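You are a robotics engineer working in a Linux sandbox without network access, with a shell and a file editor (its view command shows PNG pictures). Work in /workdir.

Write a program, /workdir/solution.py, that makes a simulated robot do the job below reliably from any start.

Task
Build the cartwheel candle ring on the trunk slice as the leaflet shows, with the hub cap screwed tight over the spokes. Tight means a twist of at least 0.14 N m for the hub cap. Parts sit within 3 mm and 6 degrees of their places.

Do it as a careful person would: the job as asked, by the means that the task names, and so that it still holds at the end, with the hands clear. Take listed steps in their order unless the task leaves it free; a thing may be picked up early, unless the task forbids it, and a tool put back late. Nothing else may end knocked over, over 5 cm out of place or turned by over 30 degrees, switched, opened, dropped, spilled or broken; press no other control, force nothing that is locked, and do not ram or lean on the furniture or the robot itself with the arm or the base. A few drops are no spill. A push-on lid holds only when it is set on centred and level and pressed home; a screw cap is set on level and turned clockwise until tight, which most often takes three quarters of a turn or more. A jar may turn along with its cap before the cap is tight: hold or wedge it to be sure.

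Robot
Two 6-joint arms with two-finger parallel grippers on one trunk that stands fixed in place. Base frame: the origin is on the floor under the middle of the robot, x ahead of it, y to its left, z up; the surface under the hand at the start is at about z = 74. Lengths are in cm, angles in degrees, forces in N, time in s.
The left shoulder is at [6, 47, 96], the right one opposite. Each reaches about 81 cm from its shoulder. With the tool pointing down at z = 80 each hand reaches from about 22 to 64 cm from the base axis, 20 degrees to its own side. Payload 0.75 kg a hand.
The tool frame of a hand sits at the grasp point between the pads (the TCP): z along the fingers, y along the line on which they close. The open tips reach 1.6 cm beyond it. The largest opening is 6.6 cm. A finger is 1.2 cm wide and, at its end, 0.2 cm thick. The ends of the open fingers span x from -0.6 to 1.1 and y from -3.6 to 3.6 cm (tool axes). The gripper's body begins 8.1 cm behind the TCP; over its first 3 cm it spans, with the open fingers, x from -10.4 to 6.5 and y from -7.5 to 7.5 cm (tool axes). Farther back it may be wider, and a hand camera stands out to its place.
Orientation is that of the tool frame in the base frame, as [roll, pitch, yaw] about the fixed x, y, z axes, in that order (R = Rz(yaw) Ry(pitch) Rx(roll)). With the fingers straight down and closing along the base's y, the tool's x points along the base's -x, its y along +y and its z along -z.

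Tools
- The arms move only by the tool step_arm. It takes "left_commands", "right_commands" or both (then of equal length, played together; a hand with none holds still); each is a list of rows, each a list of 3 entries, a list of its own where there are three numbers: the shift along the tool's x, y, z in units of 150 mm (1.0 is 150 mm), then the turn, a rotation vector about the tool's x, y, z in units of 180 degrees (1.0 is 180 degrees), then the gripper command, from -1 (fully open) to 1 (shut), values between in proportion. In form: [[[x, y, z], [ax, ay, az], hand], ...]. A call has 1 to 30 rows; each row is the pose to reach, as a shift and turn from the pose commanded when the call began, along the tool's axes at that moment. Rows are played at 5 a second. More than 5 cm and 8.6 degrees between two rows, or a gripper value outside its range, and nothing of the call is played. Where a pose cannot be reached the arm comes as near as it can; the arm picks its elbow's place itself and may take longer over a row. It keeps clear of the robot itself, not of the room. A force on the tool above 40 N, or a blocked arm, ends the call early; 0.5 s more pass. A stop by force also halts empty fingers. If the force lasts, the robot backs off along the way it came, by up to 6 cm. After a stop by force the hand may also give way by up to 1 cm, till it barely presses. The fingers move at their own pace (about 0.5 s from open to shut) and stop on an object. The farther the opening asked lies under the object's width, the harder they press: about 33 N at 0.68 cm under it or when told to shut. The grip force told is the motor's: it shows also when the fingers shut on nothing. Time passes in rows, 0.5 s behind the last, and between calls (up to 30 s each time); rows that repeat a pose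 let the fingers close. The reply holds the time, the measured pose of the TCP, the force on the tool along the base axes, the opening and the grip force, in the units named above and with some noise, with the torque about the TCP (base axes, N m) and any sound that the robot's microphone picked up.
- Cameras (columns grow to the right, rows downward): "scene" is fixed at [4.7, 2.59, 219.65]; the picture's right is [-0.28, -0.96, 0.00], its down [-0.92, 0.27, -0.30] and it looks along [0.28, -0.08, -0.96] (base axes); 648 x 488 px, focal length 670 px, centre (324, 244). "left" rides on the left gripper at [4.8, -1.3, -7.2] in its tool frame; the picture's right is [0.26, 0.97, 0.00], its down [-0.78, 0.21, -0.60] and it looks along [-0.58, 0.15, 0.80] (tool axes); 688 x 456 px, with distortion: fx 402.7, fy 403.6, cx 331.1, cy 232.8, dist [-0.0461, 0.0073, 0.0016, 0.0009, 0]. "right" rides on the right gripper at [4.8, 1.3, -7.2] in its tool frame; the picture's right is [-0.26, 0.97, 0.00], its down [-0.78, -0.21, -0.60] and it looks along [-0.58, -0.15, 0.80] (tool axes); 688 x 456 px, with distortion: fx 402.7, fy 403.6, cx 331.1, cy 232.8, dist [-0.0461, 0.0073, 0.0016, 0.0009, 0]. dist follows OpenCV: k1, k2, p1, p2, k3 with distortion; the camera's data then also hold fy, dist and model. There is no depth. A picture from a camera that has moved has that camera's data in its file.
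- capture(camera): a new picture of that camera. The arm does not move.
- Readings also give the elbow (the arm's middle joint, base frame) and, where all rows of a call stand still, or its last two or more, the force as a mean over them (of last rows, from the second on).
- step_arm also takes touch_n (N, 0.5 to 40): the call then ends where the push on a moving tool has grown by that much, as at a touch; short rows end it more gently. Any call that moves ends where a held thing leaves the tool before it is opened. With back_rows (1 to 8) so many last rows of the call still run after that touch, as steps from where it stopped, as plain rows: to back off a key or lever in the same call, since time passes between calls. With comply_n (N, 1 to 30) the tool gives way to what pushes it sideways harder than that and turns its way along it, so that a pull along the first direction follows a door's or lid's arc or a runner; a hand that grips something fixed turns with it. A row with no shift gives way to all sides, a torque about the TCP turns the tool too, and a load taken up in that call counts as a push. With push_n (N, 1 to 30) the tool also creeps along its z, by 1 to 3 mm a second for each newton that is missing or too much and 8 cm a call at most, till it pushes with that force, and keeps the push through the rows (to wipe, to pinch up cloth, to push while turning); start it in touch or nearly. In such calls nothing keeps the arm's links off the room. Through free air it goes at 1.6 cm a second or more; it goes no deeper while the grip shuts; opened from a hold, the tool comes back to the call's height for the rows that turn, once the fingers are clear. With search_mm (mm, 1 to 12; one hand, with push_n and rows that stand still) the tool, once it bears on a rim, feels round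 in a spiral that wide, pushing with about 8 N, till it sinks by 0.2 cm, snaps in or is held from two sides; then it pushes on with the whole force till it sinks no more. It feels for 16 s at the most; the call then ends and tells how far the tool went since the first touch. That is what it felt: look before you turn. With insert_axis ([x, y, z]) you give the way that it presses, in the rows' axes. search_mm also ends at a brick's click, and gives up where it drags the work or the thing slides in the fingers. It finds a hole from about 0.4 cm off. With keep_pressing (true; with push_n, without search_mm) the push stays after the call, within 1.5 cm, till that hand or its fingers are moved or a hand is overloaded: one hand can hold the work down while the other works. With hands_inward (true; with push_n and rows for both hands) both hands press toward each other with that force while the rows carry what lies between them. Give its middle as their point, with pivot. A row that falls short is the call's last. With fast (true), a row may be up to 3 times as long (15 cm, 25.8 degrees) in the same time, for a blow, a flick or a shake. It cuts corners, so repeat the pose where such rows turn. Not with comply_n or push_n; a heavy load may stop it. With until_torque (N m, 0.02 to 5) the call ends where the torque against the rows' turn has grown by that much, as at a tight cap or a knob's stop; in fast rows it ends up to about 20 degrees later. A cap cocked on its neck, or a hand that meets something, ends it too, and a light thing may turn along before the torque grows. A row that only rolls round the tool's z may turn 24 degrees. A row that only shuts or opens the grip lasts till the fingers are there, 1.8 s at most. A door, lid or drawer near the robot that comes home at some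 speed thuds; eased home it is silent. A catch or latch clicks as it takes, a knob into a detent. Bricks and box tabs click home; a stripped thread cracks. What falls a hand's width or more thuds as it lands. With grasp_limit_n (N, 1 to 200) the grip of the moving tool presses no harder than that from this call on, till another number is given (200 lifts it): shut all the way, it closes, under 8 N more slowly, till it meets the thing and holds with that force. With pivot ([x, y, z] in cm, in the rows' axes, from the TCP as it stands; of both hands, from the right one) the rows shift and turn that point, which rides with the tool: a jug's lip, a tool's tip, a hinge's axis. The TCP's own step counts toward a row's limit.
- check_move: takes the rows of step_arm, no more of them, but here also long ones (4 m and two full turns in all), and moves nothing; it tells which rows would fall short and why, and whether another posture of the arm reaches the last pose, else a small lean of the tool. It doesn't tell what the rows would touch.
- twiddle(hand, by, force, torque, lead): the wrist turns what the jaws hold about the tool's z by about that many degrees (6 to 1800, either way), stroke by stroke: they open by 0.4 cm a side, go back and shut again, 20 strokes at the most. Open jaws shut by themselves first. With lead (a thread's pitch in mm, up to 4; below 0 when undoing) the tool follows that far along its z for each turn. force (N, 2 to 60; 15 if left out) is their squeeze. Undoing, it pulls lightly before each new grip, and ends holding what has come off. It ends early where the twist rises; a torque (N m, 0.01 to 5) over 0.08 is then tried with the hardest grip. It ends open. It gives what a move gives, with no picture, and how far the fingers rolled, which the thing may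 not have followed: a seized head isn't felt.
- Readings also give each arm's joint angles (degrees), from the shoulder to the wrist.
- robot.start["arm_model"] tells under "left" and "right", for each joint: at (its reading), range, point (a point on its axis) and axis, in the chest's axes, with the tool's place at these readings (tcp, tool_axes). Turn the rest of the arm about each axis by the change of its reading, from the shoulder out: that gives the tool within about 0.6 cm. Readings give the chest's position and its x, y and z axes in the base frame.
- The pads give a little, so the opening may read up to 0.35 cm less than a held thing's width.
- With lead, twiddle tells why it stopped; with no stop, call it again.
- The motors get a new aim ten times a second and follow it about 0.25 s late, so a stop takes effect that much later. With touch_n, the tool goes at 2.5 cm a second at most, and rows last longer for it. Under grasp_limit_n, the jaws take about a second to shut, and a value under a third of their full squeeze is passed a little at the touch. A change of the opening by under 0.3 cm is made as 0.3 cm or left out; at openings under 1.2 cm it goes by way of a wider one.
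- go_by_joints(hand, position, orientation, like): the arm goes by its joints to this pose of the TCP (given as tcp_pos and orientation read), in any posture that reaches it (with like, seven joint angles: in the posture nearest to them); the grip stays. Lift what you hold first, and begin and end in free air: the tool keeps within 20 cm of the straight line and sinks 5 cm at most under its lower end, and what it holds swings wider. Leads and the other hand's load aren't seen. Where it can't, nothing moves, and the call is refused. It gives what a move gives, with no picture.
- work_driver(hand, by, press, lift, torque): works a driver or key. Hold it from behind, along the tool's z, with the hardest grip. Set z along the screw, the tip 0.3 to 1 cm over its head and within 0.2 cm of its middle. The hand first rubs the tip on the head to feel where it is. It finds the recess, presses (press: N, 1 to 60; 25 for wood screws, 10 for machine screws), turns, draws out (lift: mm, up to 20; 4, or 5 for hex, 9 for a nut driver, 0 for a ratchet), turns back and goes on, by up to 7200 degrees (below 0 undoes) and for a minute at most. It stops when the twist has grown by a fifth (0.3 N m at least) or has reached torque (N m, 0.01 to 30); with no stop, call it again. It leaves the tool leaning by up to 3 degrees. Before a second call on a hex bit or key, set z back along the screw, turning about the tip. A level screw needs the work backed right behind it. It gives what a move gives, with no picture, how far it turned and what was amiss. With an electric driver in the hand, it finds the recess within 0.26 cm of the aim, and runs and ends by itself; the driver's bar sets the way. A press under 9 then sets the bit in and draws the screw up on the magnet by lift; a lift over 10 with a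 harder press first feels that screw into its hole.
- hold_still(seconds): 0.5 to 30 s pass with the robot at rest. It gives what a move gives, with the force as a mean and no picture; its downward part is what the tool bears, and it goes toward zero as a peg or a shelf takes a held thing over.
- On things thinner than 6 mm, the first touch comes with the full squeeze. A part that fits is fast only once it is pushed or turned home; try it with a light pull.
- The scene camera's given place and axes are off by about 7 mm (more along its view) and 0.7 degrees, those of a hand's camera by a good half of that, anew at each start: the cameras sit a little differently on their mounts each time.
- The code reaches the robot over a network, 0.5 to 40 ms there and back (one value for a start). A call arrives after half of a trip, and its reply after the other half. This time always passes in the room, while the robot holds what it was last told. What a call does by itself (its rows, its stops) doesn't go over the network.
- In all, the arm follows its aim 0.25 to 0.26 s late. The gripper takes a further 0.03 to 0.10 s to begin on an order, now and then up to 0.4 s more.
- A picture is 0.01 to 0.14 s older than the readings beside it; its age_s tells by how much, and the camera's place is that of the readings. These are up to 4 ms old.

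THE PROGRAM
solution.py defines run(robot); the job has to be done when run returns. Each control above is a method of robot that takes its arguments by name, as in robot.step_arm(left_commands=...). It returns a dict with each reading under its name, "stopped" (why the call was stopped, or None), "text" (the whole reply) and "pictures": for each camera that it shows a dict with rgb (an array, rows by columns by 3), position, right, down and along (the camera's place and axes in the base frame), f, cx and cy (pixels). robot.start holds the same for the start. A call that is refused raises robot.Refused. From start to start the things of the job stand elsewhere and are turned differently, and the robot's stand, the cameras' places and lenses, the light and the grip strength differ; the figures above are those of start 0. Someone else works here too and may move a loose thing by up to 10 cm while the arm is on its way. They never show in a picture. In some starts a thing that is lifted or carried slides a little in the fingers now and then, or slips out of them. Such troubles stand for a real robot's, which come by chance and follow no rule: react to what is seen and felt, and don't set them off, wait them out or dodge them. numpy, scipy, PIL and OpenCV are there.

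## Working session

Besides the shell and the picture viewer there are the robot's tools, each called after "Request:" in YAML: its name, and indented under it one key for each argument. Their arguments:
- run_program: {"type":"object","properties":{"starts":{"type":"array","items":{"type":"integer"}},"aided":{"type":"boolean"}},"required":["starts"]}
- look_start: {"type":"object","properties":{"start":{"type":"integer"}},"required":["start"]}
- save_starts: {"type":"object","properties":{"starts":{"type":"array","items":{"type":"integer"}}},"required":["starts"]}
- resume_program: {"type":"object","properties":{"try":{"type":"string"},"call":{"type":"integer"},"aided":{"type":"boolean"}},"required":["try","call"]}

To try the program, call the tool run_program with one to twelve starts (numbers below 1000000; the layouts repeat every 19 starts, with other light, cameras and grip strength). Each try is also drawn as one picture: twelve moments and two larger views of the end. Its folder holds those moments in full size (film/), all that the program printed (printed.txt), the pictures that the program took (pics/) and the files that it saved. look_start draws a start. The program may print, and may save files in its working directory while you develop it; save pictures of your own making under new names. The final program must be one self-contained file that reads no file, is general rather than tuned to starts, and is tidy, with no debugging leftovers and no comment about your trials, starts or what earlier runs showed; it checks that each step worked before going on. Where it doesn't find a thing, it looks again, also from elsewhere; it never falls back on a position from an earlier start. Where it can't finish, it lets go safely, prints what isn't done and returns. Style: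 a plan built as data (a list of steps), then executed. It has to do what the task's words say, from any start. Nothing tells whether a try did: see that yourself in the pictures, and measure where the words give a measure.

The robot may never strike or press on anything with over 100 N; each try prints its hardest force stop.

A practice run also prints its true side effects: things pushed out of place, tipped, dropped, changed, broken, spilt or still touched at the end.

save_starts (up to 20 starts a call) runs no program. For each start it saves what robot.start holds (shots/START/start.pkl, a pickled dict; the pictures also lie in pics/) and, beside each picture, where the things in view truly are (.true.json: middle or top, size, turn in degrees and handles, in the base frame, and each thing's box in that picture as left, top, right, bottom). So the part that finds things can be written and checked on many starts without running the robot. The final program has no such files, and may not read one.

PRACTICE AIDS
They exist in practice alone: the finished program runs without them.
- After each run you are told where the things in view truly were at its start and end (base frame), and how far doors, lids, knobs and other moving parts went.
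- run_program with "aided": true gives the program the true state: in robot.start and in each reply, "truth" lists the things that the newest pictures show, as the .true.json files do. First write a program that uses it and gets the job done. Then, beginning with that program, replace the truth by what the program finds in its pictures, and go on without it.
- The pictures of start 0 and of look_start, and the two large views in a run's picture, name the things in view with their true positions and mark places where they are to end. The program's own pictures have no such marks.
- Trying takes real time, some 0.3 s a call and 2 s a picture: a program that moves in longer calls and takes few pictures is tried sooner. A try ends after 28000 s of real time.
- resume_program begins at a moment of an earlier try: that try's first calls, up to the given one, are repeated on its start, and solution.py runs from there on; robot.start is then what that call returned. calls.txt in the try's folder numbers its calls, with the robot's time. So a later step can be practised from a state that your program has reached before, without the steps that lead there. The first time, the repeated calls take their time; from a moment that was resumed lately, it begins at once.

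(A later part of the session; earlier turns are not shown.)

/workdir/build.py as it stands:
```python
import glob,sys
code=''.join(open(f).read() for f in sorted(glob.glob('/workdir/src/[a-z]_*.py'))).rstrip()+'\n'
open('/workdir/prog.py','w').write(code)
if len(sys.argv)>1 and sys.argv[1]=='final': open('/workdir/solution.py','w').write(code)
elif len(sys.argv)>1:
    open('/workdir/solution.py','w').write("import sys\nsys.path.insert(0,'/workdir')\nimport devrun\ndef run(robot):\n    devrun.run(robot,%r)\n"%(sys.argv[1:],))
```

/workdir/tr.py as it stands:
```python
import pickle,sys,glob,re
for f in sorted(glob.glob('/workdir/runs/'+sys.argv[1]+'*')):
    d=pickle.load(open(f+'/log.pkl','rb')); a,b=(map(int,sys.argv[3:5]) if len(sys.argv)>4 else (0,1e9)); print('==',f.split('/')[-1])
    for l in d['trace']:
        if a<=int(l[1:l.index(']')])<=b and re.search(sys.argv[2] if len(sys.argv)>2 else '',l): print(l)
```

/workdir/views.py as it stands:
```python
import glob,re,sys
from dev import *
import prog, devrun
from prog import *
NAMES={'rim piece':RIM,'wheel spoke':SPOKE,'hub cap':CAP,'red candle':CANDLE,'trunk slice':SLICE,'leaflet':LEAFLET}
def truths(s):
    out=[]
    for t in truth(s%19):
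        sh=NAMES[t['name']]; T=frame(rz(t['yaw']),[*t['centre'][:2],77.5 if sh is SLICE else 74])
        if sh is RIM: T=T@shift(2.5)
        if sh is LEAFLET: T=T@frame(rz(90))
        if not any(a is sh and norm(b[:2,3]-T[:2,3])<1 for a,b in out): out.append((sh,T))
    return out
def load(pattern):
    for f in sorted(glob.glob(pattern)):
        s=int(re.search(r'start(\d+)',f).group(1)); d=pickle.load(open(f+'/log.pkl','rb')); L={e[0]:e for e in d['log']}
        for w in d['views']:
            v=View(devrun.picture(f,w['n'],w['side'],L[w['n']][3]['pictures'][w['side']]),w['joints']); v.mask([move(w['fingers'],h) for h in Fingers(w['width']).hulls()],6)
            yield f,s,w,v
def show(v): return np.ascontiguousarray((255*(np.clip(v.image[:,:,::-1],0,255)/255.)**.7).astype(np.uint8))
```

```bash
cd /workdir && (timeout 550 python3 kinsim.py 0 1 2 3 4 5 6 7 8 9 > tmp/ks1.txt 2>&1 &) ; timeout 550 python3 kinsim.py 10 11 12 13 14 15 16 17 18 > tmp/ks2.txt 2>&1; sleep 20; tail -n 12 tmp/ks1.txt | cut -c1-200; tail -n 12 tmp/ks2.txt | cut -c1-200
```

```text
0 R-0 R-24 PULLl[-2,3 c0.7 t32 r1.0] PULLl[-2,3 c0.3 t24 r1.0] R+32 PULLr[-2,-2 c0.0 t8 r1.0] S-0 S-0 S-0 S+8 S+8 S+8 (K+16) K-0 C-0 C+8 C+24 4s
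1 R-0 R+24 (R-0) R+32 PULLr[-3,-4 c0.5 t16 r1.0] S-0 S-0 S-0 S-8 S+32~ (C-0) S+32~ K-0 C-0 C+16 C+16 22s
2 R-0 R-8 R+16 S-0 PULLr[-2,-4 c0.4 t24 r1.0] S-0 PULLr[0,-2 c0.0 t0 r0.9] S+8 S-0 S+8 S+8 K-0 C-0 C-0 C+24 3s
3 R-8 (R-0) PULLl[-2,2 c1.0 t40 r1.0] PULLl[-3,3 c0.7 t40 r1.0] PULLl[-3,3 c0.7 t24 r1.0] R+32 R+24 (C-0) PULLr[-1,-2 c0.1 t0 r1.0] S-0 S-0 S-0 S-0 S+8 S+8 (K+24) K-0 C-0 C+16 C+16 13s
4 R-0 R+24 PULLl[-3,2 c0.3 t32 r1.0] R-32 S+16 S+16 (S-0) PULLr[-2,-2 c0.9 t40 r1.0] PULLr[-2,-3 c0.7 t32 r1.0] PULLr[-3,-4 c0.5 t24 r1.0] PULLr[-1,-2 c0.1 t0 r1.0] S+8 S-0 S-0 S+8 K-0 C-0 C+16 C+24 7
5 R-0 R+32 PULLl[-3,3 c0.5 t32 r1.0] R-32 PULLr[-3,-3 c0.6 t32 r1.0] PULLr[-5,-4 c0.4 t24 r1.0] S-0 S-0 S-0 S-0 S+16 S+8 (K+24) K-0 C-0 C+16 C+24 4s
6 R-0 R-0 R+16 PULLr[-3,-1 c0.1 t16 r0.8] S-0 (C-0) PULLr[0,-3 c0.0 t8 r0.9] S-0 S-0 S+8 S+8 S+16 K-0 C-0 C+8 C+32 4s
7 R-0 R+16 PULLl[-3,4 c0.6 t32 r1.0] PULLl[-2,3 c0.3 t16 r1.0] (R-0) R+32 S-0 S-0 S-0 S+8 S+8 S+24~ (K+8) K-0 C-0 C-8 C+32 7s
8 R-0 R-0 R-32 PULLr[-6,-5 c0.3 t32 r1.0] S-0 S-0 S-8 S+16 S-0 S+16~ (K+16) K-0 C-0 C+8 C+24 4s
9 R-16 (S+8) PULLr[-7,1 c0.2 t8 r0.7] (R-0) PULLl[-1,5 c0.5 t48 r0.9] R+32 PULLl[-1,3 c0.3 t32 r0.9] R+32 PULLr[0,-4 c0.0 t8 r0.8] S-0 S-0 S-0 S+8 S-0 S+8 K-0 C-0 C+24 C+24 10s
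10 R-0 R+24 PULLl[-2,3 c0.3 t32 r1.0] R-40 S+16 (C-0) (S-8) PULLr[-2,-2 c0.9 t40 r1.0] PULLr[-3,-3 c0.7 t40 r1.0] PULLr[-3,-3 c0.7 t24 r1.0] PULLr[-2,-3 c0.3 t8 r1.0] S-0 S+8 S-0 S+24 S+40~ K-0 C-0 C+
11 R+8 (R-0) (S+8) PULLl[-2,2 c0.9 t40 r1.0] PULLl[-4,3 c0.6 t40 r0.9] R+32 PULLl[-2,2 c0.5 t24 r1.0] R+32 S-0 S-0 S-0 S+8 S-0 S+16 K-0 C-0 C+16 C+16 11s
12 R-0 R+16 PULLl[-2,1 c0.1 t16 r1.0] (R-0) R-32 S+8 (C-0) PULLr[-2,-2 c0.8 t32 r1.0] PULLr[-3,-5 c0.4 t32 r1.0] PULLr[-1,-2 c0.1 t0 r1.0] S-0 S+8 S-0 S+16 S-0 (K+16) K-0 C-0 C+16 C+16 9s
13 R-0 R+32 R-32 S-0 PULLr[-4,-2 c0.6 t32 r1.0] PULLr[-6,-3 c0.2 t24 r0.9] S+8 S-0 S-0 S-0 S+16 K-0 C-0 C+8 C+24 3s
14 R+8 R+24 (S-0) PULLl[-4,2 c0.5 t24 r1.0] (R-0) R+32 S+16 S+24 (C-0) (C-0) PULLr[-2,-2 c0.9 t40 r1.0] PULLr[-2,-3 c0.7 t40 r1.0] PULLr[-2,-3 c0.6 t32 r1.0] PULLr[-2,-4 c0.2 t16 r1.0] S-0 S+8 S-0 S+8
15 R-0 R+16 R+32 S-0 (C-8) (C-0) PULLr[-3,-3 c0.6 t32 r1.0] PULLr[-3,-4 c0.4 t16 r1.0] S-0 S-0 S+8 S-8 S+24 (K-8) K-0 C+16 C-0 C+16 6s
16 R-0 R+24 (R-0) R+32 (C-0) PULLr[-3,-7 c0.3 t32 r0.9] S-0 S-0 S-8 S-0 S-16 S+16~ K-0 C-0 C+16 C+48 7s
17 R+24 (C-0) PULLr[-7,1 c0.3 t32 r0.7] (R-0) PULLl[-2,2 c0.9 t40 r1.0] PULLl[-3,2 c0.7 t32 r1.0] R+32 PULLl[-1,3 c0.2 t32 r0.9] R+32 PULLr[0,-7 c0.1 t24 r0.8] PULLr[0,-3 c0.1 t0 r0.7] S-0 S+8 S-0 S-0
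18 R-0 R+16 R-32 S-0 S+8 PULLr[-2,-3 c0.7 t32 r1.0] PULLr[-3,-3 c0.4 t24 r1.0] (C-0) PULLr[-2,-1 c0.1 t0 r0.9] S+8 S-0 S-8 S+16 K-0 C-0 C+16 C+24 6s
```

```bash
cd /workdir && cat src/b_shapes.py | sed -n 1,299p
```

```text
# ---------------------------------------------------------------------------- shapes
# An edge sample is a row of a point, a tangent, and what lies on the right of the tangent.

ANY, DARKER, BRIGHTER, BLUER, LESS_RED = range(5)
CONTRASTS = np.array([[0, 0, 0], [-1, -1, -1], [1, 1, 1], [-1, -1, 2], [-1, 1, 1]])
PIN_CIRCLE, CUP_CIRCLE, SLOT_WIDTH, SLOT_FLOOR, WHEEL_HEIGHT = 11.83, 11.9, 1.28, 1.0, 2.25


def line(start, end, count, contrast=ANY):
    start, end = np.array(start, float), np.array(end, float)
    along = (np.arange(count)[:, None] + 1) / (count + 1)
    return np.c_[start + along * (end - start), np.tile(unit(end - start), (count, 1)), np.full(count, contrast)]


def arc(radius, z, count, first=0.0, last=360.0, centre=(0, 0), contrast=ANY):
    radial = circle(1, count, first, last)
    tangent = np.c_[-radial[:, 1], radial[:, 0], np.zeros(count)] * np.sign(last - first)
    return np.c_[centre + radius * radial, np.full(count, z), tangent, np.full(count, contrast)]


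def flanks(radius, bottom, top, count, eye, centre=(0, 0), contrast=ANY):
    """The two outlines of an upright cylinder as seen from the eye."""
    sight = eye[:2] - centre
    half = np.degrees(np.arccos(radius / max(norm(sight), radius)))
    left, right = [centre + radius * rz(bearing(sight) + side * half)[:2, 0] for side in (1, -1)]
    return np.vstack([line([*left, bottom], [*left, top], count, contrast),
                      line([*right, top], [*right, bottom], count, contrast)])


def placed(pose, edges):
    return np.c_[move(pose, edges[:, :3]), edges[:, 3:6] @ pose[:3, :3].T, edges[:, 6]]


def slot_edges(mouth, end):
    """The edges of a spoke's slot, which runs along x from a round face of radius mouth."""
    y = SLOT_WIDTH / 2
    x = np.sqrt(mouth ** 2 - y ** 2)
    return np.vstack([line(start, stop, count)
                      for z, count in ((WHEEL_HEIGHT, 5), (SLOT_FLOOR, 2))
                      for start, stop in (([x, -y, z], [end, -y, z]), ([end, -y, z], [end, y, z]),
                                          ([end, y, z], [x, y, z]))])


def polar(points, centre=0.0):
    x, y, z = points[..., 0] - centre, points[..., 1], points[..., 2]
    return np.hypot(x, y), np.degrees(np.arctan2(y, x)), z


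def common(*distances):
    """The signed distance, roughly, from what several solids have in common."""
    return np.maximum.reduce(np.broadcast_arrays(*distances))


def at_heights(points, *heights):
    return np.vstack([np.c_[points, np.full(len(points), z)] for z in heights])


class Shape:
    """A rigid thing, with its origin on its underside.

    edges(eye) are its edge samples and distance(points) is negative inside it. In a picture its
    core points have its colour and its ring points show the table; turns are the yaws to try.
    Its feet are the points that have to meet their places in its seat. After a fall it leans by
    about one of its rests; between the pads it can turn by twirl at most. When it sits in its seat
    it may seem to be off by doubt. Its snags are poses with an end left on top of the seat, each
    with a patch of points that the part then covers.
    """
    name = colour = core = ring = None
    height = radius = 0.0
    turns, feet, rests, twirl, doubt, snags = (0,), np.zeros((1, 3)), (0,), 5.0, 0.25, ()

    def outline(self):
        return self.edges(np.array([30.0, 0, 30]))[::2, :3]

    def lookalikes(self, pose):
        """The poses that its colour alone does not tell from a pose."""
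        return [pose]


class Slice(Shape):
    """The trunk slice with its hub, stud and pins; its origin is the middle of its top."""
    name, colour, height, radius = 'trunk slice', 'wood', 0.0, 15.5
    thickness, hub, slot_end, stud, stud_top = 3.5, 3.385, 1.66, 0.32, 3.5
    core = at_heights(np.vstack([circle(14.2, 20), circle(12.5, 12), circle(7, 8)]), 0)
    ring = np.vstack([circle(16.8, 14), circle(19, 20)])
    pins = [PIN_CIRCLE * rz(30 + 120 * k + side)[:2, 0] for k in range(3) for side in (-12, 12)]

    def __init__(self):
        sector = np.vstack([arc(self.hub, WHEEL_HEIGHT, 5, 14, 46), slot_edges(self.hub, self.slot_end),
                            arc(self.hub, 0, 4, 0, 60, contrast=BRIGHTER)])
        self.fixed = np.vstack([arc(15, 0, 120, contrast=DARKER), arc(self.stud, self.stud_top, 8)]
                               + [placed(frame(rz(60 * k)), sector) for k in range(6)]
                               + [arc(0.39, 0, 8, centre=pin, contrast=BRIGHTER) for pin in self.pins]
                               + [arc(0.17, 1.71, 6, centre=pin) for pin in self.pins])

    def edges(self, eye):
        return np.vstack([self.fixed, flanks(self.stud, 2.45, 3.3, 3, eye)]
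                         + [flanks(0.39, 0.1, 0.9, 3, eye, pin, BRIGHTER) for pin in self.pins])

    def distance(self, points):
        r, angle, z = polar(points)
        to_slot, to_pin = np.radians(wrap(angle, 60)), np.radians(abs(wrap(angle - 30, 120)) - 12)
        slot = common(abs(r * np.sin(to_slot)) - SLOT_WIDTH / 2, self.slot_end - r * np.cos(to_slot),
                      SLOT_FLOOR - z)
        pin = np.hypot(r * np.cos(to_pin) - PIN_CIRCLE, r * np.sin(to_pin))
        return np.minimum.reduce([common(r - self.radius, z), common(r - self.hub, z - WHEEL_HEIGHT, -slot),
                                  common(r - self.stud, z - self.stud_top),
                                  common(pin - np.interp(z, [1, 1.71], [0.39, 0.17]), z - 1.71)])


class Rim(Shape):
    """A third of the rim; its origin is under its candle cup and its x points outward."""
    name, colour, height, radius = 'rim piece', 'brown', WHEEL_HEIGHT, 12.7
    outer, inner, half, notch_end, cup, bore, cup_top = 13.465, 10.3, 59.3, 11.92, 1.485, 1.21, 4.02
    turns, feet = range(0, 360, 5), at_heights(circle(PIN_CIRCLE, 2, -96, 96) - [CUP_CIRCLE, 0], 0)
    core = at_heights(np.vstack([circle(r, 5, side * 12, side * 57) for r in (11, 12.7) for side in (1, -1)])
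                      - [CUP_CIRCLE, 0], 0.3, 2)
    ring = np.vstack([circle(14.5, 12, -62, 62), circle(9.3, 10, -62, 62), circle(11.9, 2, -130, 130)]) \
        - [CUP_CIRCLE, 0]

    def __init__(self):
        top, outer, inner, half = WHEEL_HEIGHT, self.outer, self.inner, self.half
        end = np.vstack([line([inner, 0, top], [outer, 0, top], 8), line([inner, 0, 0], [outer, 0, 0], 5)]
                        + [line([r, 0, 0], [r, 0, top], 4) for r in (inner, outer)])
        edges = [arc(outer, top, 50, -half, half), arc(outer, 0, 30, -half, half),
                 arc(inner, 0, 30, -half, half), arc(inner, top, 16, -26, 26)]
        for side in (1, -1):
            edges += [arc(inner, top, 8, side * 34, side * half), placed(frame(rz(side * half)), end),
                      placed(frame(rz(side * 30)), slot_edges(inner, self.notch_end)),
                      arc(0.42, top, 12, centre=PIN_CIRCLE * rz(side * 48)[:2, 0])]
        self.fixed = np.vstack([placed(shift(-CUP_CIRCLE), np.vstack(edges)), arc(self.cup, top, 16),
                                arc(self.cup, self.cup_top, 24), arc(self.bore, self.cup_top, 16)])

    def edges(self, eye):
        return np.vstack([self.fixed, flanks(self.cup, WHEEL_HEIGHT, self.cup_top, 4, eye)])

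    def distance(self, points):
        r, angle, z = polar(points, -CUP_CIRCLE)
        to_notch, to_cup = np.radians(abs(angle) - 30), polar(points)[0]
        notch = common(abs(r * np.sin(to_notch)) - SLOT_WIDTH / 2, r * np.cos(to_notch) - self.notch_end,
                       SLOT_FLOOR - z)
        body = common(r - self.outer, self.inner - r, r * np.radians(abs(angle) - self.half),
                      z - WHEEL_HEIGHT, -z, -notch)
        return np.minimum(body, common(to_cup - self.cup, self.bore - to_cup, z - self.cup_top, -z))


class Spoke(Shape):
    """A square bar along x. Its edges are bevelled, so that only its silhouette shows sharply."""
    name, colour, height, radius = 'spoke', 'orange', 1.2, 5.1
    size, bevel = np.array([10.1, 1.2, 1.2]), 0.12
    turns, feet, twirl, doubt = range(0, 180, 5), lattice([-4.6, 4.6], [0], [0]), 0.6, 0.45
    core = at_heights(lattice(np.linspace(-4.5, 4.5, 9), [0]), 0.2, 1)
    ring = np.vstack([lattice(np.linspace(-4.5, 4.5, 5), [-1.3, 1.3]), lattice([-5.8, 5.8], [-0.3, 0.3])])
    snags = [(frame(ry(-7 * end), (0.35 * end, 0, 0.6)), lattice(xs, ys, [1.25]) * [end, 1, 1]) for end in (1, -1)
             for xs, ys in (([5.45, 5.6], [-0.3, 0, 0.3]), ([3.9, 4.3, 4.7], [0.9, 1.05]),
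                            ([3.9, 4.3, 4.7], [-0.9, -1.05]))]

    def __init__(self):
        self.hull = ConvexHull([signs * (self.size / 2 - self.bevel * (1 - axis)) + [0, 0, self.height / 2]
                                for signs in lattice(*[(-1, 1)] * 3) for axis in np.eye(3)])

    def edges(self, eye):
        facing, lines = self.hull.equations @ [*eye, 1] > 0, [np.zeros((0, 7))]
        for face, k in np.argwhere(facing[:, None] & ~facing[self.hull.neighbors]):
            start, end = self.hull.points[np.delete(self.hull.simplices[face], k)]
            if np.cross(start - eye, end - eye) @ ([0, 0, self.height / 2] - eye) > 0:
                start, end = end, start
            length = norm(end - start)
            lines += [line(start, end, 18, ANY if length > 5 else BLUER)] * int(length > 0.5)
        return np.vstack(lines)

    def outline(self):
        return at_heights(lattice(np.linspace(-1, 1, 11), [-1, 1]) * self.size[:2] / 2, 0, self.height)

    def distance(self, points):
        return (abs(points - [0, 0, self.height / 2]) - self.size / 2 + self.bevel / 2).max(-1)


class Turned(Shape):
    """A stack of cylinders about z, each given as (radius, bottom, top)."""
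    stack = ()

    def edges(self, eye):
        return np.vstack([edges for radius, bottom, top in self.stack
                          for edges in (arc(radius, bottom, 20), arc(radius, top, 20),
                                        flanks(radius, bottom, top, int(2 + 2 * (top - bottom)), eye))])

    def distance(self, points):
        r, _, z = polar(points)
        return np.minimum.reduce([common(r - radius, bottom - z, z - top) for radius, bottom, top in self.stack])


class Cap(Turned):
    name, colour, height, radius = 'hub cap', 'grey', 2.2, 2.8
    stack = (2.8, 0, 0.45), (1.6, 0.45, 2.2)
    core = at_heights(np.vstack([circle(2.2, 12), circle(1, 4)]), 0.3)
    ring = circle(3.6, 16)


class Candle(Turned):
    name, colour, height, radius = 'candle', 'red', 7.2, 1.1
    stack, rests = ((1.1, 0, 6.6), (0.6, 6.6, 7.2)), (0, 90)
    core = at_heights(circle(0.5, 4), 0.3, 2.2, 4.2, 6.2)
    ring = circle(1.9, 12)

    def edges(self, eye):
        return np.vstack([arc(1.1, 0, 30), flanks(1.1, 0, 6.6, 15, eye, contrast=LESS_RED), arc(1.1, 6.6, 20),
                          arc(0.6, 7.2, 20)])

    def lookalikes(self, pose):
        """Either end of a lying candle may be its top."""
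        ends = (1, -1) if lean_of(pose) > 45 else (1,)
        return [frame(rz(bearing(end * pose[:, 2])) @ ry(lean_of(end * pose)),
                      move(pose, np.array([0, 0, (1 - end) * self.height / 2]))) for end in ends]


class Leaflet(Shape):
    """The folded card; its x points from its printed face to its back."""
    name, colour, height, radius = 'leaflet', 'cream', 0.0, 23.5
    depth, width, ridge = 9.65, 21.0, 26.5
    turns = range(-24, 25, 3)
    core = np.array([[9.65 * (z / 26.5 - 1), y, z] for z in (0.8, 2.2) for y in np.linspace(-20, 20, 13)])
    ring = np.vstack([lattice([-11], np.linspace(-20, 20, 9)), lattice([-9, -8], [-23, 23])])

    def edges(self, eye):
        left, right = [[[-self.depth, y, 0], [0, y, self.ridge]] for y in (self.width, -self.width)]
        return np.vstack([line(right[0], left[0], 40), line(*left, 30), line(*right, 30)])

    def distance(self, points):
        x, y, z = np.moveaxis(points, -1, 0)
        face = (abs(x) * self.ridge + (z - self.ridge) * self.depth) / np.hypot(self.ridge, self.depth)
        return common(face, abs(y) - self.width, z - self.ridge)


class Fingers(Shape):
    """The two fingers at an opening, in the tool frame."""

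    def __init__(self, opening):
        self.sides = [frame(np.diag([1, side, 1]), (0, side * opening / 2, 0)) for side in (1, -1)]

    def edges(self, eye):
        one = np.vstack([line([0.75, 0.162, 1.6], [1.422, 1.744, -1.9], 20),
                         line([-0.25, 0, 1.6], [-2.434, 0.6, -4.4], 30), line([0.7, 0, 1.6], [-0.2, 0, 1.6], 8)])
        return np.vstack([placed(side, one) for side in self.sides])

    def distance(self, points):
        return np.ones(points.shape[:-1])

    def hulls(self):
        """Convex pieces that cover the fingers in the hand's own picture."""
        blade = np.array([[0.75, 0, 1.6], [0.75, 0.16, 1.6], [-0.25, 0, 1.6], [-0.25, 0.16, 1.6],
                          [1.75, 0.5, -3.6], [1.75, 2.5, -3.6], [-3.5, 0.9, -7.4], [-3.5, 2.6, -7.4],
                          [1.75, 0.9, -7.4], [1.75, 2.6, -7.4]])
        knuckle = np.array([[1.6 + x, y, z - 4.6] for x, z in circle(1.2, 8) for y in (0.6, 2.6)])
        return [move(side, piece) for side in self.sides for piece in (blade, knuckle)]

    def balls(self):
        """Balls (x, y, z, radius) that stand for the whole gripper in tests for room."""
        finger = [[x, 0.1 + 0.27 * back, 1.5 - back, 0.1 + 0.18 * back]
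                  for back in (0, 0.4, 0.9, 1.5, 2.2, 3, 4, 5.2, 6.5, 8)
                  for x in np.linspace(-0.15 - 0.18 * back, 0.65 + 0.02 * back, 3)]
        fingers = [np.c_[move(side, np.array(finger)[:, :3]), np.array(finger)[:, 3]] for side in self.sides]
        return np.vstack(fingers + [GRIPPER_BODY])


PINCH = np.array([0.25, 0, 1.25])
GRIPPER_BODY = np.vstack([lattice(np.linspace(-9.2, 5.3, 9), np.linspace(-6.3, 6.3, 8), [-9.3], [1.8]),
                          lattice([-7.4, -2, 3.5], [-4.5, 0, 4.5], [-12], [3]),
                          lattice([5.8], [-2, 0, 2], [-8.3], [2.3]), lattice([0], [0], [-16, -20], [5])])


class Wheel(Shape):
    """The slice with the parts that sit on it, as (shape, pose on the slice)."""
    radius = Slice.radius

    def __init__(self, seated):
        self.pieces = [(SLICE, np.eye(4))] + list(seated)

    def edges(self, eye):
        return np.vstack([placed(pose, shape.edges(move(inv(pose), eye))) for shape, pose in self.pieces])

    def distance(self, points):
        return distance_from(self.pieces, points, 1.5)


def distance_from(pieces, points, far):
    """The signed distance of points from the nearest of some (shape, pose), up to far."""
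    nearest = np.full(points.shape[:-1], float(far))
    for shape, pose in pieces:
        local = move(inv(pose), points)
        near = np.hypot(local[..., 0], local[..., 1]) < shape.radius + far
        if near.any():
            nearest[near] = np.minimum(nearest[near], shape.distance(local[near]))
    return nearest


SLICE, RIM, SPOKE, CAP, CANDLE, LEAFLET = Slice(), Rim(), Spoke(), Cap(), Candle(), Leaflet()
```

```bash
cd /workdir && grep -ci "fail\|cannot\|error" tmp/ks1.txt tmp/ks2.txt; python3 build.py auto 036_start1903:324:1:rec 036_start1903:419:1:rec && cat solution.py | head -30
```

```text
tmp/ks1.txt:0
tmp/ks2.txt:0
import sys
sys.path.insert(0,'/workdir')
import devrun
def run(robot):
    devrun.run(robot,['auto', '036_start1903:324:1:rec', '036_start1903:419:1:rec'])
```

Request:
resume_program:
  try: "036_start1903"
  call: 324

```text
start 1903: the program ran to its end; ended at 552 s after 41 calls; force stops 0; side effects: none; picture: runs/039_start1903/film.png
truly, at the start (base frame, cm): trunk slice middle [49.3, -9.6, 77.5], turned -92.0 degrees; rim piece middle [33.6, 20.8, 76.0], turned 0.0 degrees; red candle middle [27.8, -15.4, 77.6], turned -78.0 degrees; rim piece middle [46.9, 26.3, 76.0], turned 0.0 degrees; red candle middle [45.9, -56.6, 77.6], turned -62.0 degrees; rim piece middle [62.7, 28.4, 76.0], turned 7.0 degrees; red candle middle [40.4, -35.8, 77.6], turned -159.0 degrees; wheel spoke middle [45.5, -29.9, 74.6], turned -161.0 degrees; wheel spoke middle [36.5, -57.9, 74.6], turned 76.0 degrees; wheel spoke middle [47.2, -40.2, 74.6], turned 117.0 degrees; wheel spoke middle [32.5, -35.6, 74.6], turned -108.0 degrees; wheel spoke middle [59.7, -29.2, 74.6], turned -10.0 degrees; wheel spoke middle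 [55.3, -54.2, 74.6], turned -82.0 degrees; hub cap middle [71.4, -37.5, 75.3], turned -140.0 degrees
truly, at the end (base frame, cm): trunk slice middle [40.1, -2.5, 77.5], turned -94.0 degrees; rim piece middle [36.1, 5.8, 79.4], turned 116.0 degrees; red candle middle [49.0, -64.8, 77.6], turned -163.0 degrees; rim piece middle [34.9, -10.1, 79.4], turned -124.0 degrees; red candle middle [45.9, -56.6, 77.6], turned -62.0 degrees; rim piece middle [49.4, -3.1, 79.4], turned -4.0 degrees; red candle middle [40.4, -35.8, 77.6], turned -159.0 degrees; wheel spoke middle [34.0, -5.4, 79.0], turned -154.0 degrees; wheel spoke middle [36.5, -57.9, 74.6], turned 76.0 degrees; wheel spoke middle [47.2, -40.2, 74.6], turned 117.0 degrees; wheel spoke middle [32.5, -35.6, 74.6], turned -108.0 degrees; wheel spoke middle [59.7, -29.2, 74.6], turned -10.0 degrees; wheel spoke middle [55.3, -54.2, 74.6], turned -82.0 degrees; hub cap middle [71.4, -37.5, 75.3], turned -140.0 degrees; leaflet middle [78.6, -9.1, 87.3], turned -88.0 degrees
the candle ring is built
calls 365 pics 15 simt 552 real 47 cpu 4
```

```bash
cd /workdir && python3 tr.py 039_start1903 | cut -c1-170 | head -50
```

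```text
== 039_start1903
[324] recover
[327] wheel at [ 40.15  -2.89  77.28 145.55]
[327] HUNT spoke [34.01 -5.8  78.29]
[335]    patch 0.14
[335]    patch 0.40
[337]    patch 0.26
[337]    patch 1.00
[337]  seated False (-0.01 0.02 -0.01|-0.1 0.2 -0.1) score 0.43/190
[337] HUNT missing False
[337] checkpoint spoke 3 t 513
[337] pick spoke right [34. -6.] tilt 0 cost 1.1 open 3.0 
[341]     thing (0.05 -0.11 0.14|-0.4 0.2 -0.3) dz 5.24 score 0.42
[344]     settled (0.03 -0.00 0.04|-0.1 0.1 -0.2)
[347]  insert at 50
[351]   load 2 w 1.09 (0.02 0.02 -0.06|-0.0 -0.8 -0.1) score 0.47/31
[351]   wheel True (-0.00 0.01 0.01|-0.0 0.0 -0.0) score 0.30/84
[352]     gap 0.02 0.05 1.79 | 0.02 -0.00 1.82 F 2
[354]   load 2 w 1.09 (0.10 -0.04 0.00|-0.0 -0.3 0.6) score 0.33/22
[354]     gap -0.05 0.09 0.89 | -0.05 -0.05 0.98 F 7
[355]     gap 0.01 0.10 0.45 | 0.01 -0.04 0.55 F 19
[356]     gap 0.32 0.11 -0.44 | 0.32 -0.02 -0.28 F 15
[365]  seated True (-0.05 -0.06 0.36|0.3 -1.4 -0.2) score 0.54/44
```

Request:
resume_program:
  try: "036_start1903"
  call: 419

```text
start 1903: the program ran to its end; ended at 727 s after 49 calls; force stops 0; side effects: none; picture: runs/040_start1903/film.png
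truly, at the start (base frame, cm): trunk slice middle [49.3, -9.6, 77.5], turned -92.0 degrees; rim piece middle [33.6, 20.8, 76.0], turned 0.0 degrees; red candle middle [27.8, -15.4, 77.6], turned -78.0 degrees; rim piece middle [46.9, 26.3, 76.0], turned 0.0 degrees; red candle middle [45.9, -56.6, 77.6], turned -62.0 degrees; rim piece middle [62.7, 28.4, 76.0], turned 7.0 degrees; red candle middle [40.4, -35.8, 77.6], turned -159.0 degrees; wheel spoke middle [45.5, -29.9, 74.6], turned -161.0 degrees; wheel spoke middle [36.5, -57.9, 74.6], turned 76.0 degrees; wheel spoke middle [47.2, -40.2, 74.6], turned 117.0 degrees; wheel spoke middle [32.5, -35.6, 74.6], turned -108.0 degrees; wheel spoke middle [59.7, -29.2, 74.6], turned -10.0 degrees; wheel spoke middle [55.3, -54.2, 74.6], turned -82.0 degrees; hub cap middle [71.4, -37.5, 75.3], turned -140.0 degrees
truly, at the end (base frame, cm): trunk slice middle [40.1, -2.5, 77.5], turned -94.0 degrees; rim piece middle [36.1, 5.8, 79.4], turned 116.0 degrees; red candle middle [49.0, -64.8, 77.6], turned -163.0 degrees; rim piece middle [35.0, -10.1, 79.4], turned -124.0 degrees; red candle middle [45.9, -56.6, 77.6], turned -62.0 degrees; rim piece middle [49.4, -3.1, 79.4], turned -4.0 degrees; red candle middle [40.4, -35.8, 77.6], turned -159.0 degrees; wheel spoke middle [34.3, -5.2, 79.6], turned -154.0 degrees; wheel spoke middle [36.5, -57.9, 74.6], turned 76.0 degrees; wheel spoke middle [47.2, -40.2, 74.6], turned 117.0 degrees; wheel spoke middle [46.2, 0.6, 79.0], turned 26.0 degrees; wheel spoke middle [39.7, -9.1, 79.0], turned 86.0 degrees; wheel spoke middle [55.3, -54.2, 74.6], turned -82.0 degrees; hub cap middle [71.4, -37.5, 75.3], turned -140.0 degrees; leaflet middle [78.6, -9.1, 87.3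], turned -88.0 degrees
the candle ring is built
calls 468 pics 16 simt 727 real 72 cpu 4
```

```bash
cd /workdir && python3 tr.py 040_start1903 | cut -c1-170 | head -50; python3 tr.py 036_start1903 'seated|HUNT|recover|pick|insert|fit spoke|checkpoint' 300 470 | cut -c1-170
```

```text
== 040_start1903
[419] recover
[422] wheel at [ 40.15  -2.8   77.4  145.53]
[422] HUNT spoke [45.76 -6.64 78.41]
[430]    patch 1.00
[430]  seated False (0.02 0.04 -0.04|-0.2 0.1 0.1) score 0.35/162
[430] HUNT missing False
[430] checkpoint spoke 5 t 660
[430] pick spoke right [46. -7.] tilt -8 cost 1.7 open 3.0 
[434]     thing (0.04 -0.03 0.07|0.3 0.2 0.8) dz 5.18 score 0.25
[437]     settled (0.06 0.05 0.04|-0.0 0.1 -0.1)
[440]  insert at 62
[445]     gap -0.05 -0.17 1.37 | -0.05 -0.16 1.36 F 1
[447]     gap 0.11 -0.06 1.63 | 0.11 -0.05 1.64 F 5
[449]     gap 0.05 -0.13 1.73 | 0.05 -0.12 1.74 F 3
[451]   load 2 w 1.09 (0.04 -0.01 -0.06|0.0 -1.1 0.1) score 0.63/39
[451]     gap 0.00 -0.00 0.87 | 0.00 -0.05 1.08 F 4
[454]     gap -0.16 -0.08 1.36 | -0.16 -0.05 1.28 F 2
[456]     gap -0.09 -0.02 1.64 | -0.09 -0.01 1.64 F 2
[458]   load 2 w 1.09 (-0.07 -0.03 -0.00|-0.1 0.6 -0.3) score 0.54/34
[458]     gap 0.05 -0.02 0.70 | 0.05 0.04 0.60 F 4
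[459]     gap 0.14 0.01 0.07 | 0.14 0.06 0.00 F 10
[468]  seated True (-0.06 -0.21 0.37|0.7 -2.1 -1.0) score 0.48/31
== 036_start1903
[301]  insert at 50
[324]  seated False (-0.00 0.07 0.04|-0.0 0.1 -0.0) score 0.44/282
[324] recover
[327] HUNT spoke [34.01 -5.8  78.29]
[335]  seated True (0.03 -0.17 0.30|0.2 2.2 1.9) score 0.28/26
[335] HUNT missing False
[335] checkpoint spoke 4 t 508
[335] pick spoke right [ 59. -30.] tilt 0 cost 2.1 open 3.0 
[343]  insert at 50
[361]  seated True (0.09 -0.03 0.19|-0.1 -0.5 0.4) score 0.59/43
[361] checkpoint spoke 5 t 544
[361] pick spoke right [ 32. -36.] tilt 8 cost 2.8 open 3.0 
[370]  insert at 57
[419]  seated False (0.02 0.05 -0.04|-0.2 0.1 0.1) score 0.36/165
[419] recover
[422] HUNT spoke [45.76 -6.64 78.41]
[430]  seated True (-0.05 0.12 0.34|-0.9 -1.1 1.7) score 0.38/31
[430] HUNT missing False
[430] checkpoint spoke 6 t 656
[430] pick spoke right [ 47. -41.] tilt 0 cost 3.0 open 3.0 
[441]  insert at 56
[444] recover
[458] checkpoint spoke 6 t 707
[458] pick spoke right [ 52. -34.] tilt -8 cost 2.8 open 3.0 
[466]  insert at 62
```

```bash
cd /workdir && python3 tr.py 036_start1903 '.' 296 324 | cut -c1-150; python3 tr.py 036_start1903 '.' 368 419 | cut -c1-150
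```

```text
== 036_start1903
[296]     thing (-0.01 -0.10 0.27|0.0 0.0 0.0) dz 0.22 score 0.57
[298]     settled (0.01 0.02 0.02|0.0 -0.2 -0.2)
[301]  insert at 50
[306]     gap -0.14 -0.08 1.42 | -0.14 -0.07 1.35 F 1
[308]     gap 0.03 -0.03 1.74 | 0.03 -0.02 1.75 F 4
[310]   load 1 w 1.09 (0.05 -0.00 0.01|-0.0 -3.5 -0.0) score 0.47/27
[310]     gap 0.03 0.07 0.66 | 0.01 0.05 1.24 F 6
[313]     gap -0.14 -0.14 1.45 | -0.14 -0.15 1.37 F 3
[315]     gap 0.00 -0.10 1.65 | 0.00 -0.09 1.60 F 4
[317]     gap 0.07 0.05 0.84 | 0.07 -0.06 0.87 F 4
[318]     gap 0.07 0.08 0.41 | 0.07 -0.05 0.46 F 18
[319]     gap 0.32 0.06 -0.35 | 0.31 -0.10 -0.22 F 15
[324]  seated False (-0.00 0.07 0.04|-0.0 0.1 -0.0) score 0.44/282
[324] FAIL the spoke does not sit right
[324] recover
== 036_start1903
[370]  insert at 57
[372]   load 3 w 1.09 (0.38 0.02 -0.00|0.0 -2.4 -0.2) score 0.61/31
[375]     gap 0.19 0.02 1.64 | 0.19 0.02 1.67 F 5
[377]     gap 0.11 0.09 1.64 | 0.11 0.08 1.66 F 5
[379]     gap 0.07 0.02 1.82 | 0.07 0.00 1.84 F -3
[381]   load 3 w 1.09 (0.20 0.02 -0.05|0.1 -1.3 -0.4) score 0.68/34
[381]     gap -0.04 0.45 1.73 | -0.05 0.52 2.02 F 1
[383]   load 2 w 1.09 (0.17 0.01 -0.04|0.1 -0.8 -0.2) score 0.69/34
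[383]   wheel True (0.00 -0.02 -0.00|-0.0 0.0 -0.0) score 0.30/50
[384]     gap -0.00 0.03 1.32 | -0.00 0.08 1.34 F 3
[386]     gap 0.14 -0.02 1.40 | 0.14 0.01 1.40 F 4
[388]     gap -0.02 0.02 1.41 | -0.02 0.01 1.42 F 4
[390]   load 1 w 1.09 (-0.00 -0.00 -0.01|0.0 -9.8 -0.0) score 0.64/42
[390]     gap 0.12 0.03 0.53 | -0.02 0.05 2.12 F 7
[392]   load 2 w 1.09 (-0.17 -0.01 -0.05|0.2 -0.3 -0.3) score 0.65/37
[393]     gap 0.05 0.07 1.62 | 0.05 0.05 1.64 F -3
[395]   load 2 w 1.09 (-0.09 0.01 -0.14|-0.1 -1.1 0.2) score 0.59/37
[395]     gap 0.25 0.29 1.65 | 0.24 0.22 1.89 F 1
[397]   load 4 w 1.09 (-0.32 -0.05 0.46|-0.0 -4.4 -0.2) score 0.58/43
[398]     gap 0.13 0.20 1.80 | 0.13 0.19 1.81 F 3
[400]     gap 0.01 -0.17 1.68 | 0.01 -0.21 1.64 F 4
[402]     gap 0.01 -0.05 1.61 | 0.01 -0.07 1.61 F 3
[404]   load 3 w 1.09 (-0.06 -0.00 0.00|-0.4 -5.8 0.6) score 0.41/36
[404]     gap 0.19 0.19 0.78 | 0.15 0.02 1.69 F 5
[406]   load 2 w 1.09 (-0.10 -0.00 -0.00|-0.0 -0.1 0.0) score 0.40/35
[406]   wheel True (-0.04 -0.01 -0.02|0.0 0.0 0.0) score 0.27/67
[407]     gap 0.20 0.15 1.51 | 0.20 0.12 1.54 F -0
[409]     gap 0.28 0.13 1.70 | 0.28 0.10 1.79 F 2
[411]     gap 0.14 0.08 1.37 | 0.14 0.10 1.39 F 2
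[413]     gap 0.10 0.04 0.79 | 0.10 0.01 0.83 F 4
[414]     gap 0.10 0.05 0.12 | 0.10 -0.01 0.18 F 7
[419]  seated False (0.02 0.05 -0.04|-0.2 0.1 0.1) score 0.36/165
[419] FAIL the spoke does not sit right
[419] recover
```

```bash
cd /workdir && python3 build.py dev
```

```text
(no output)
```

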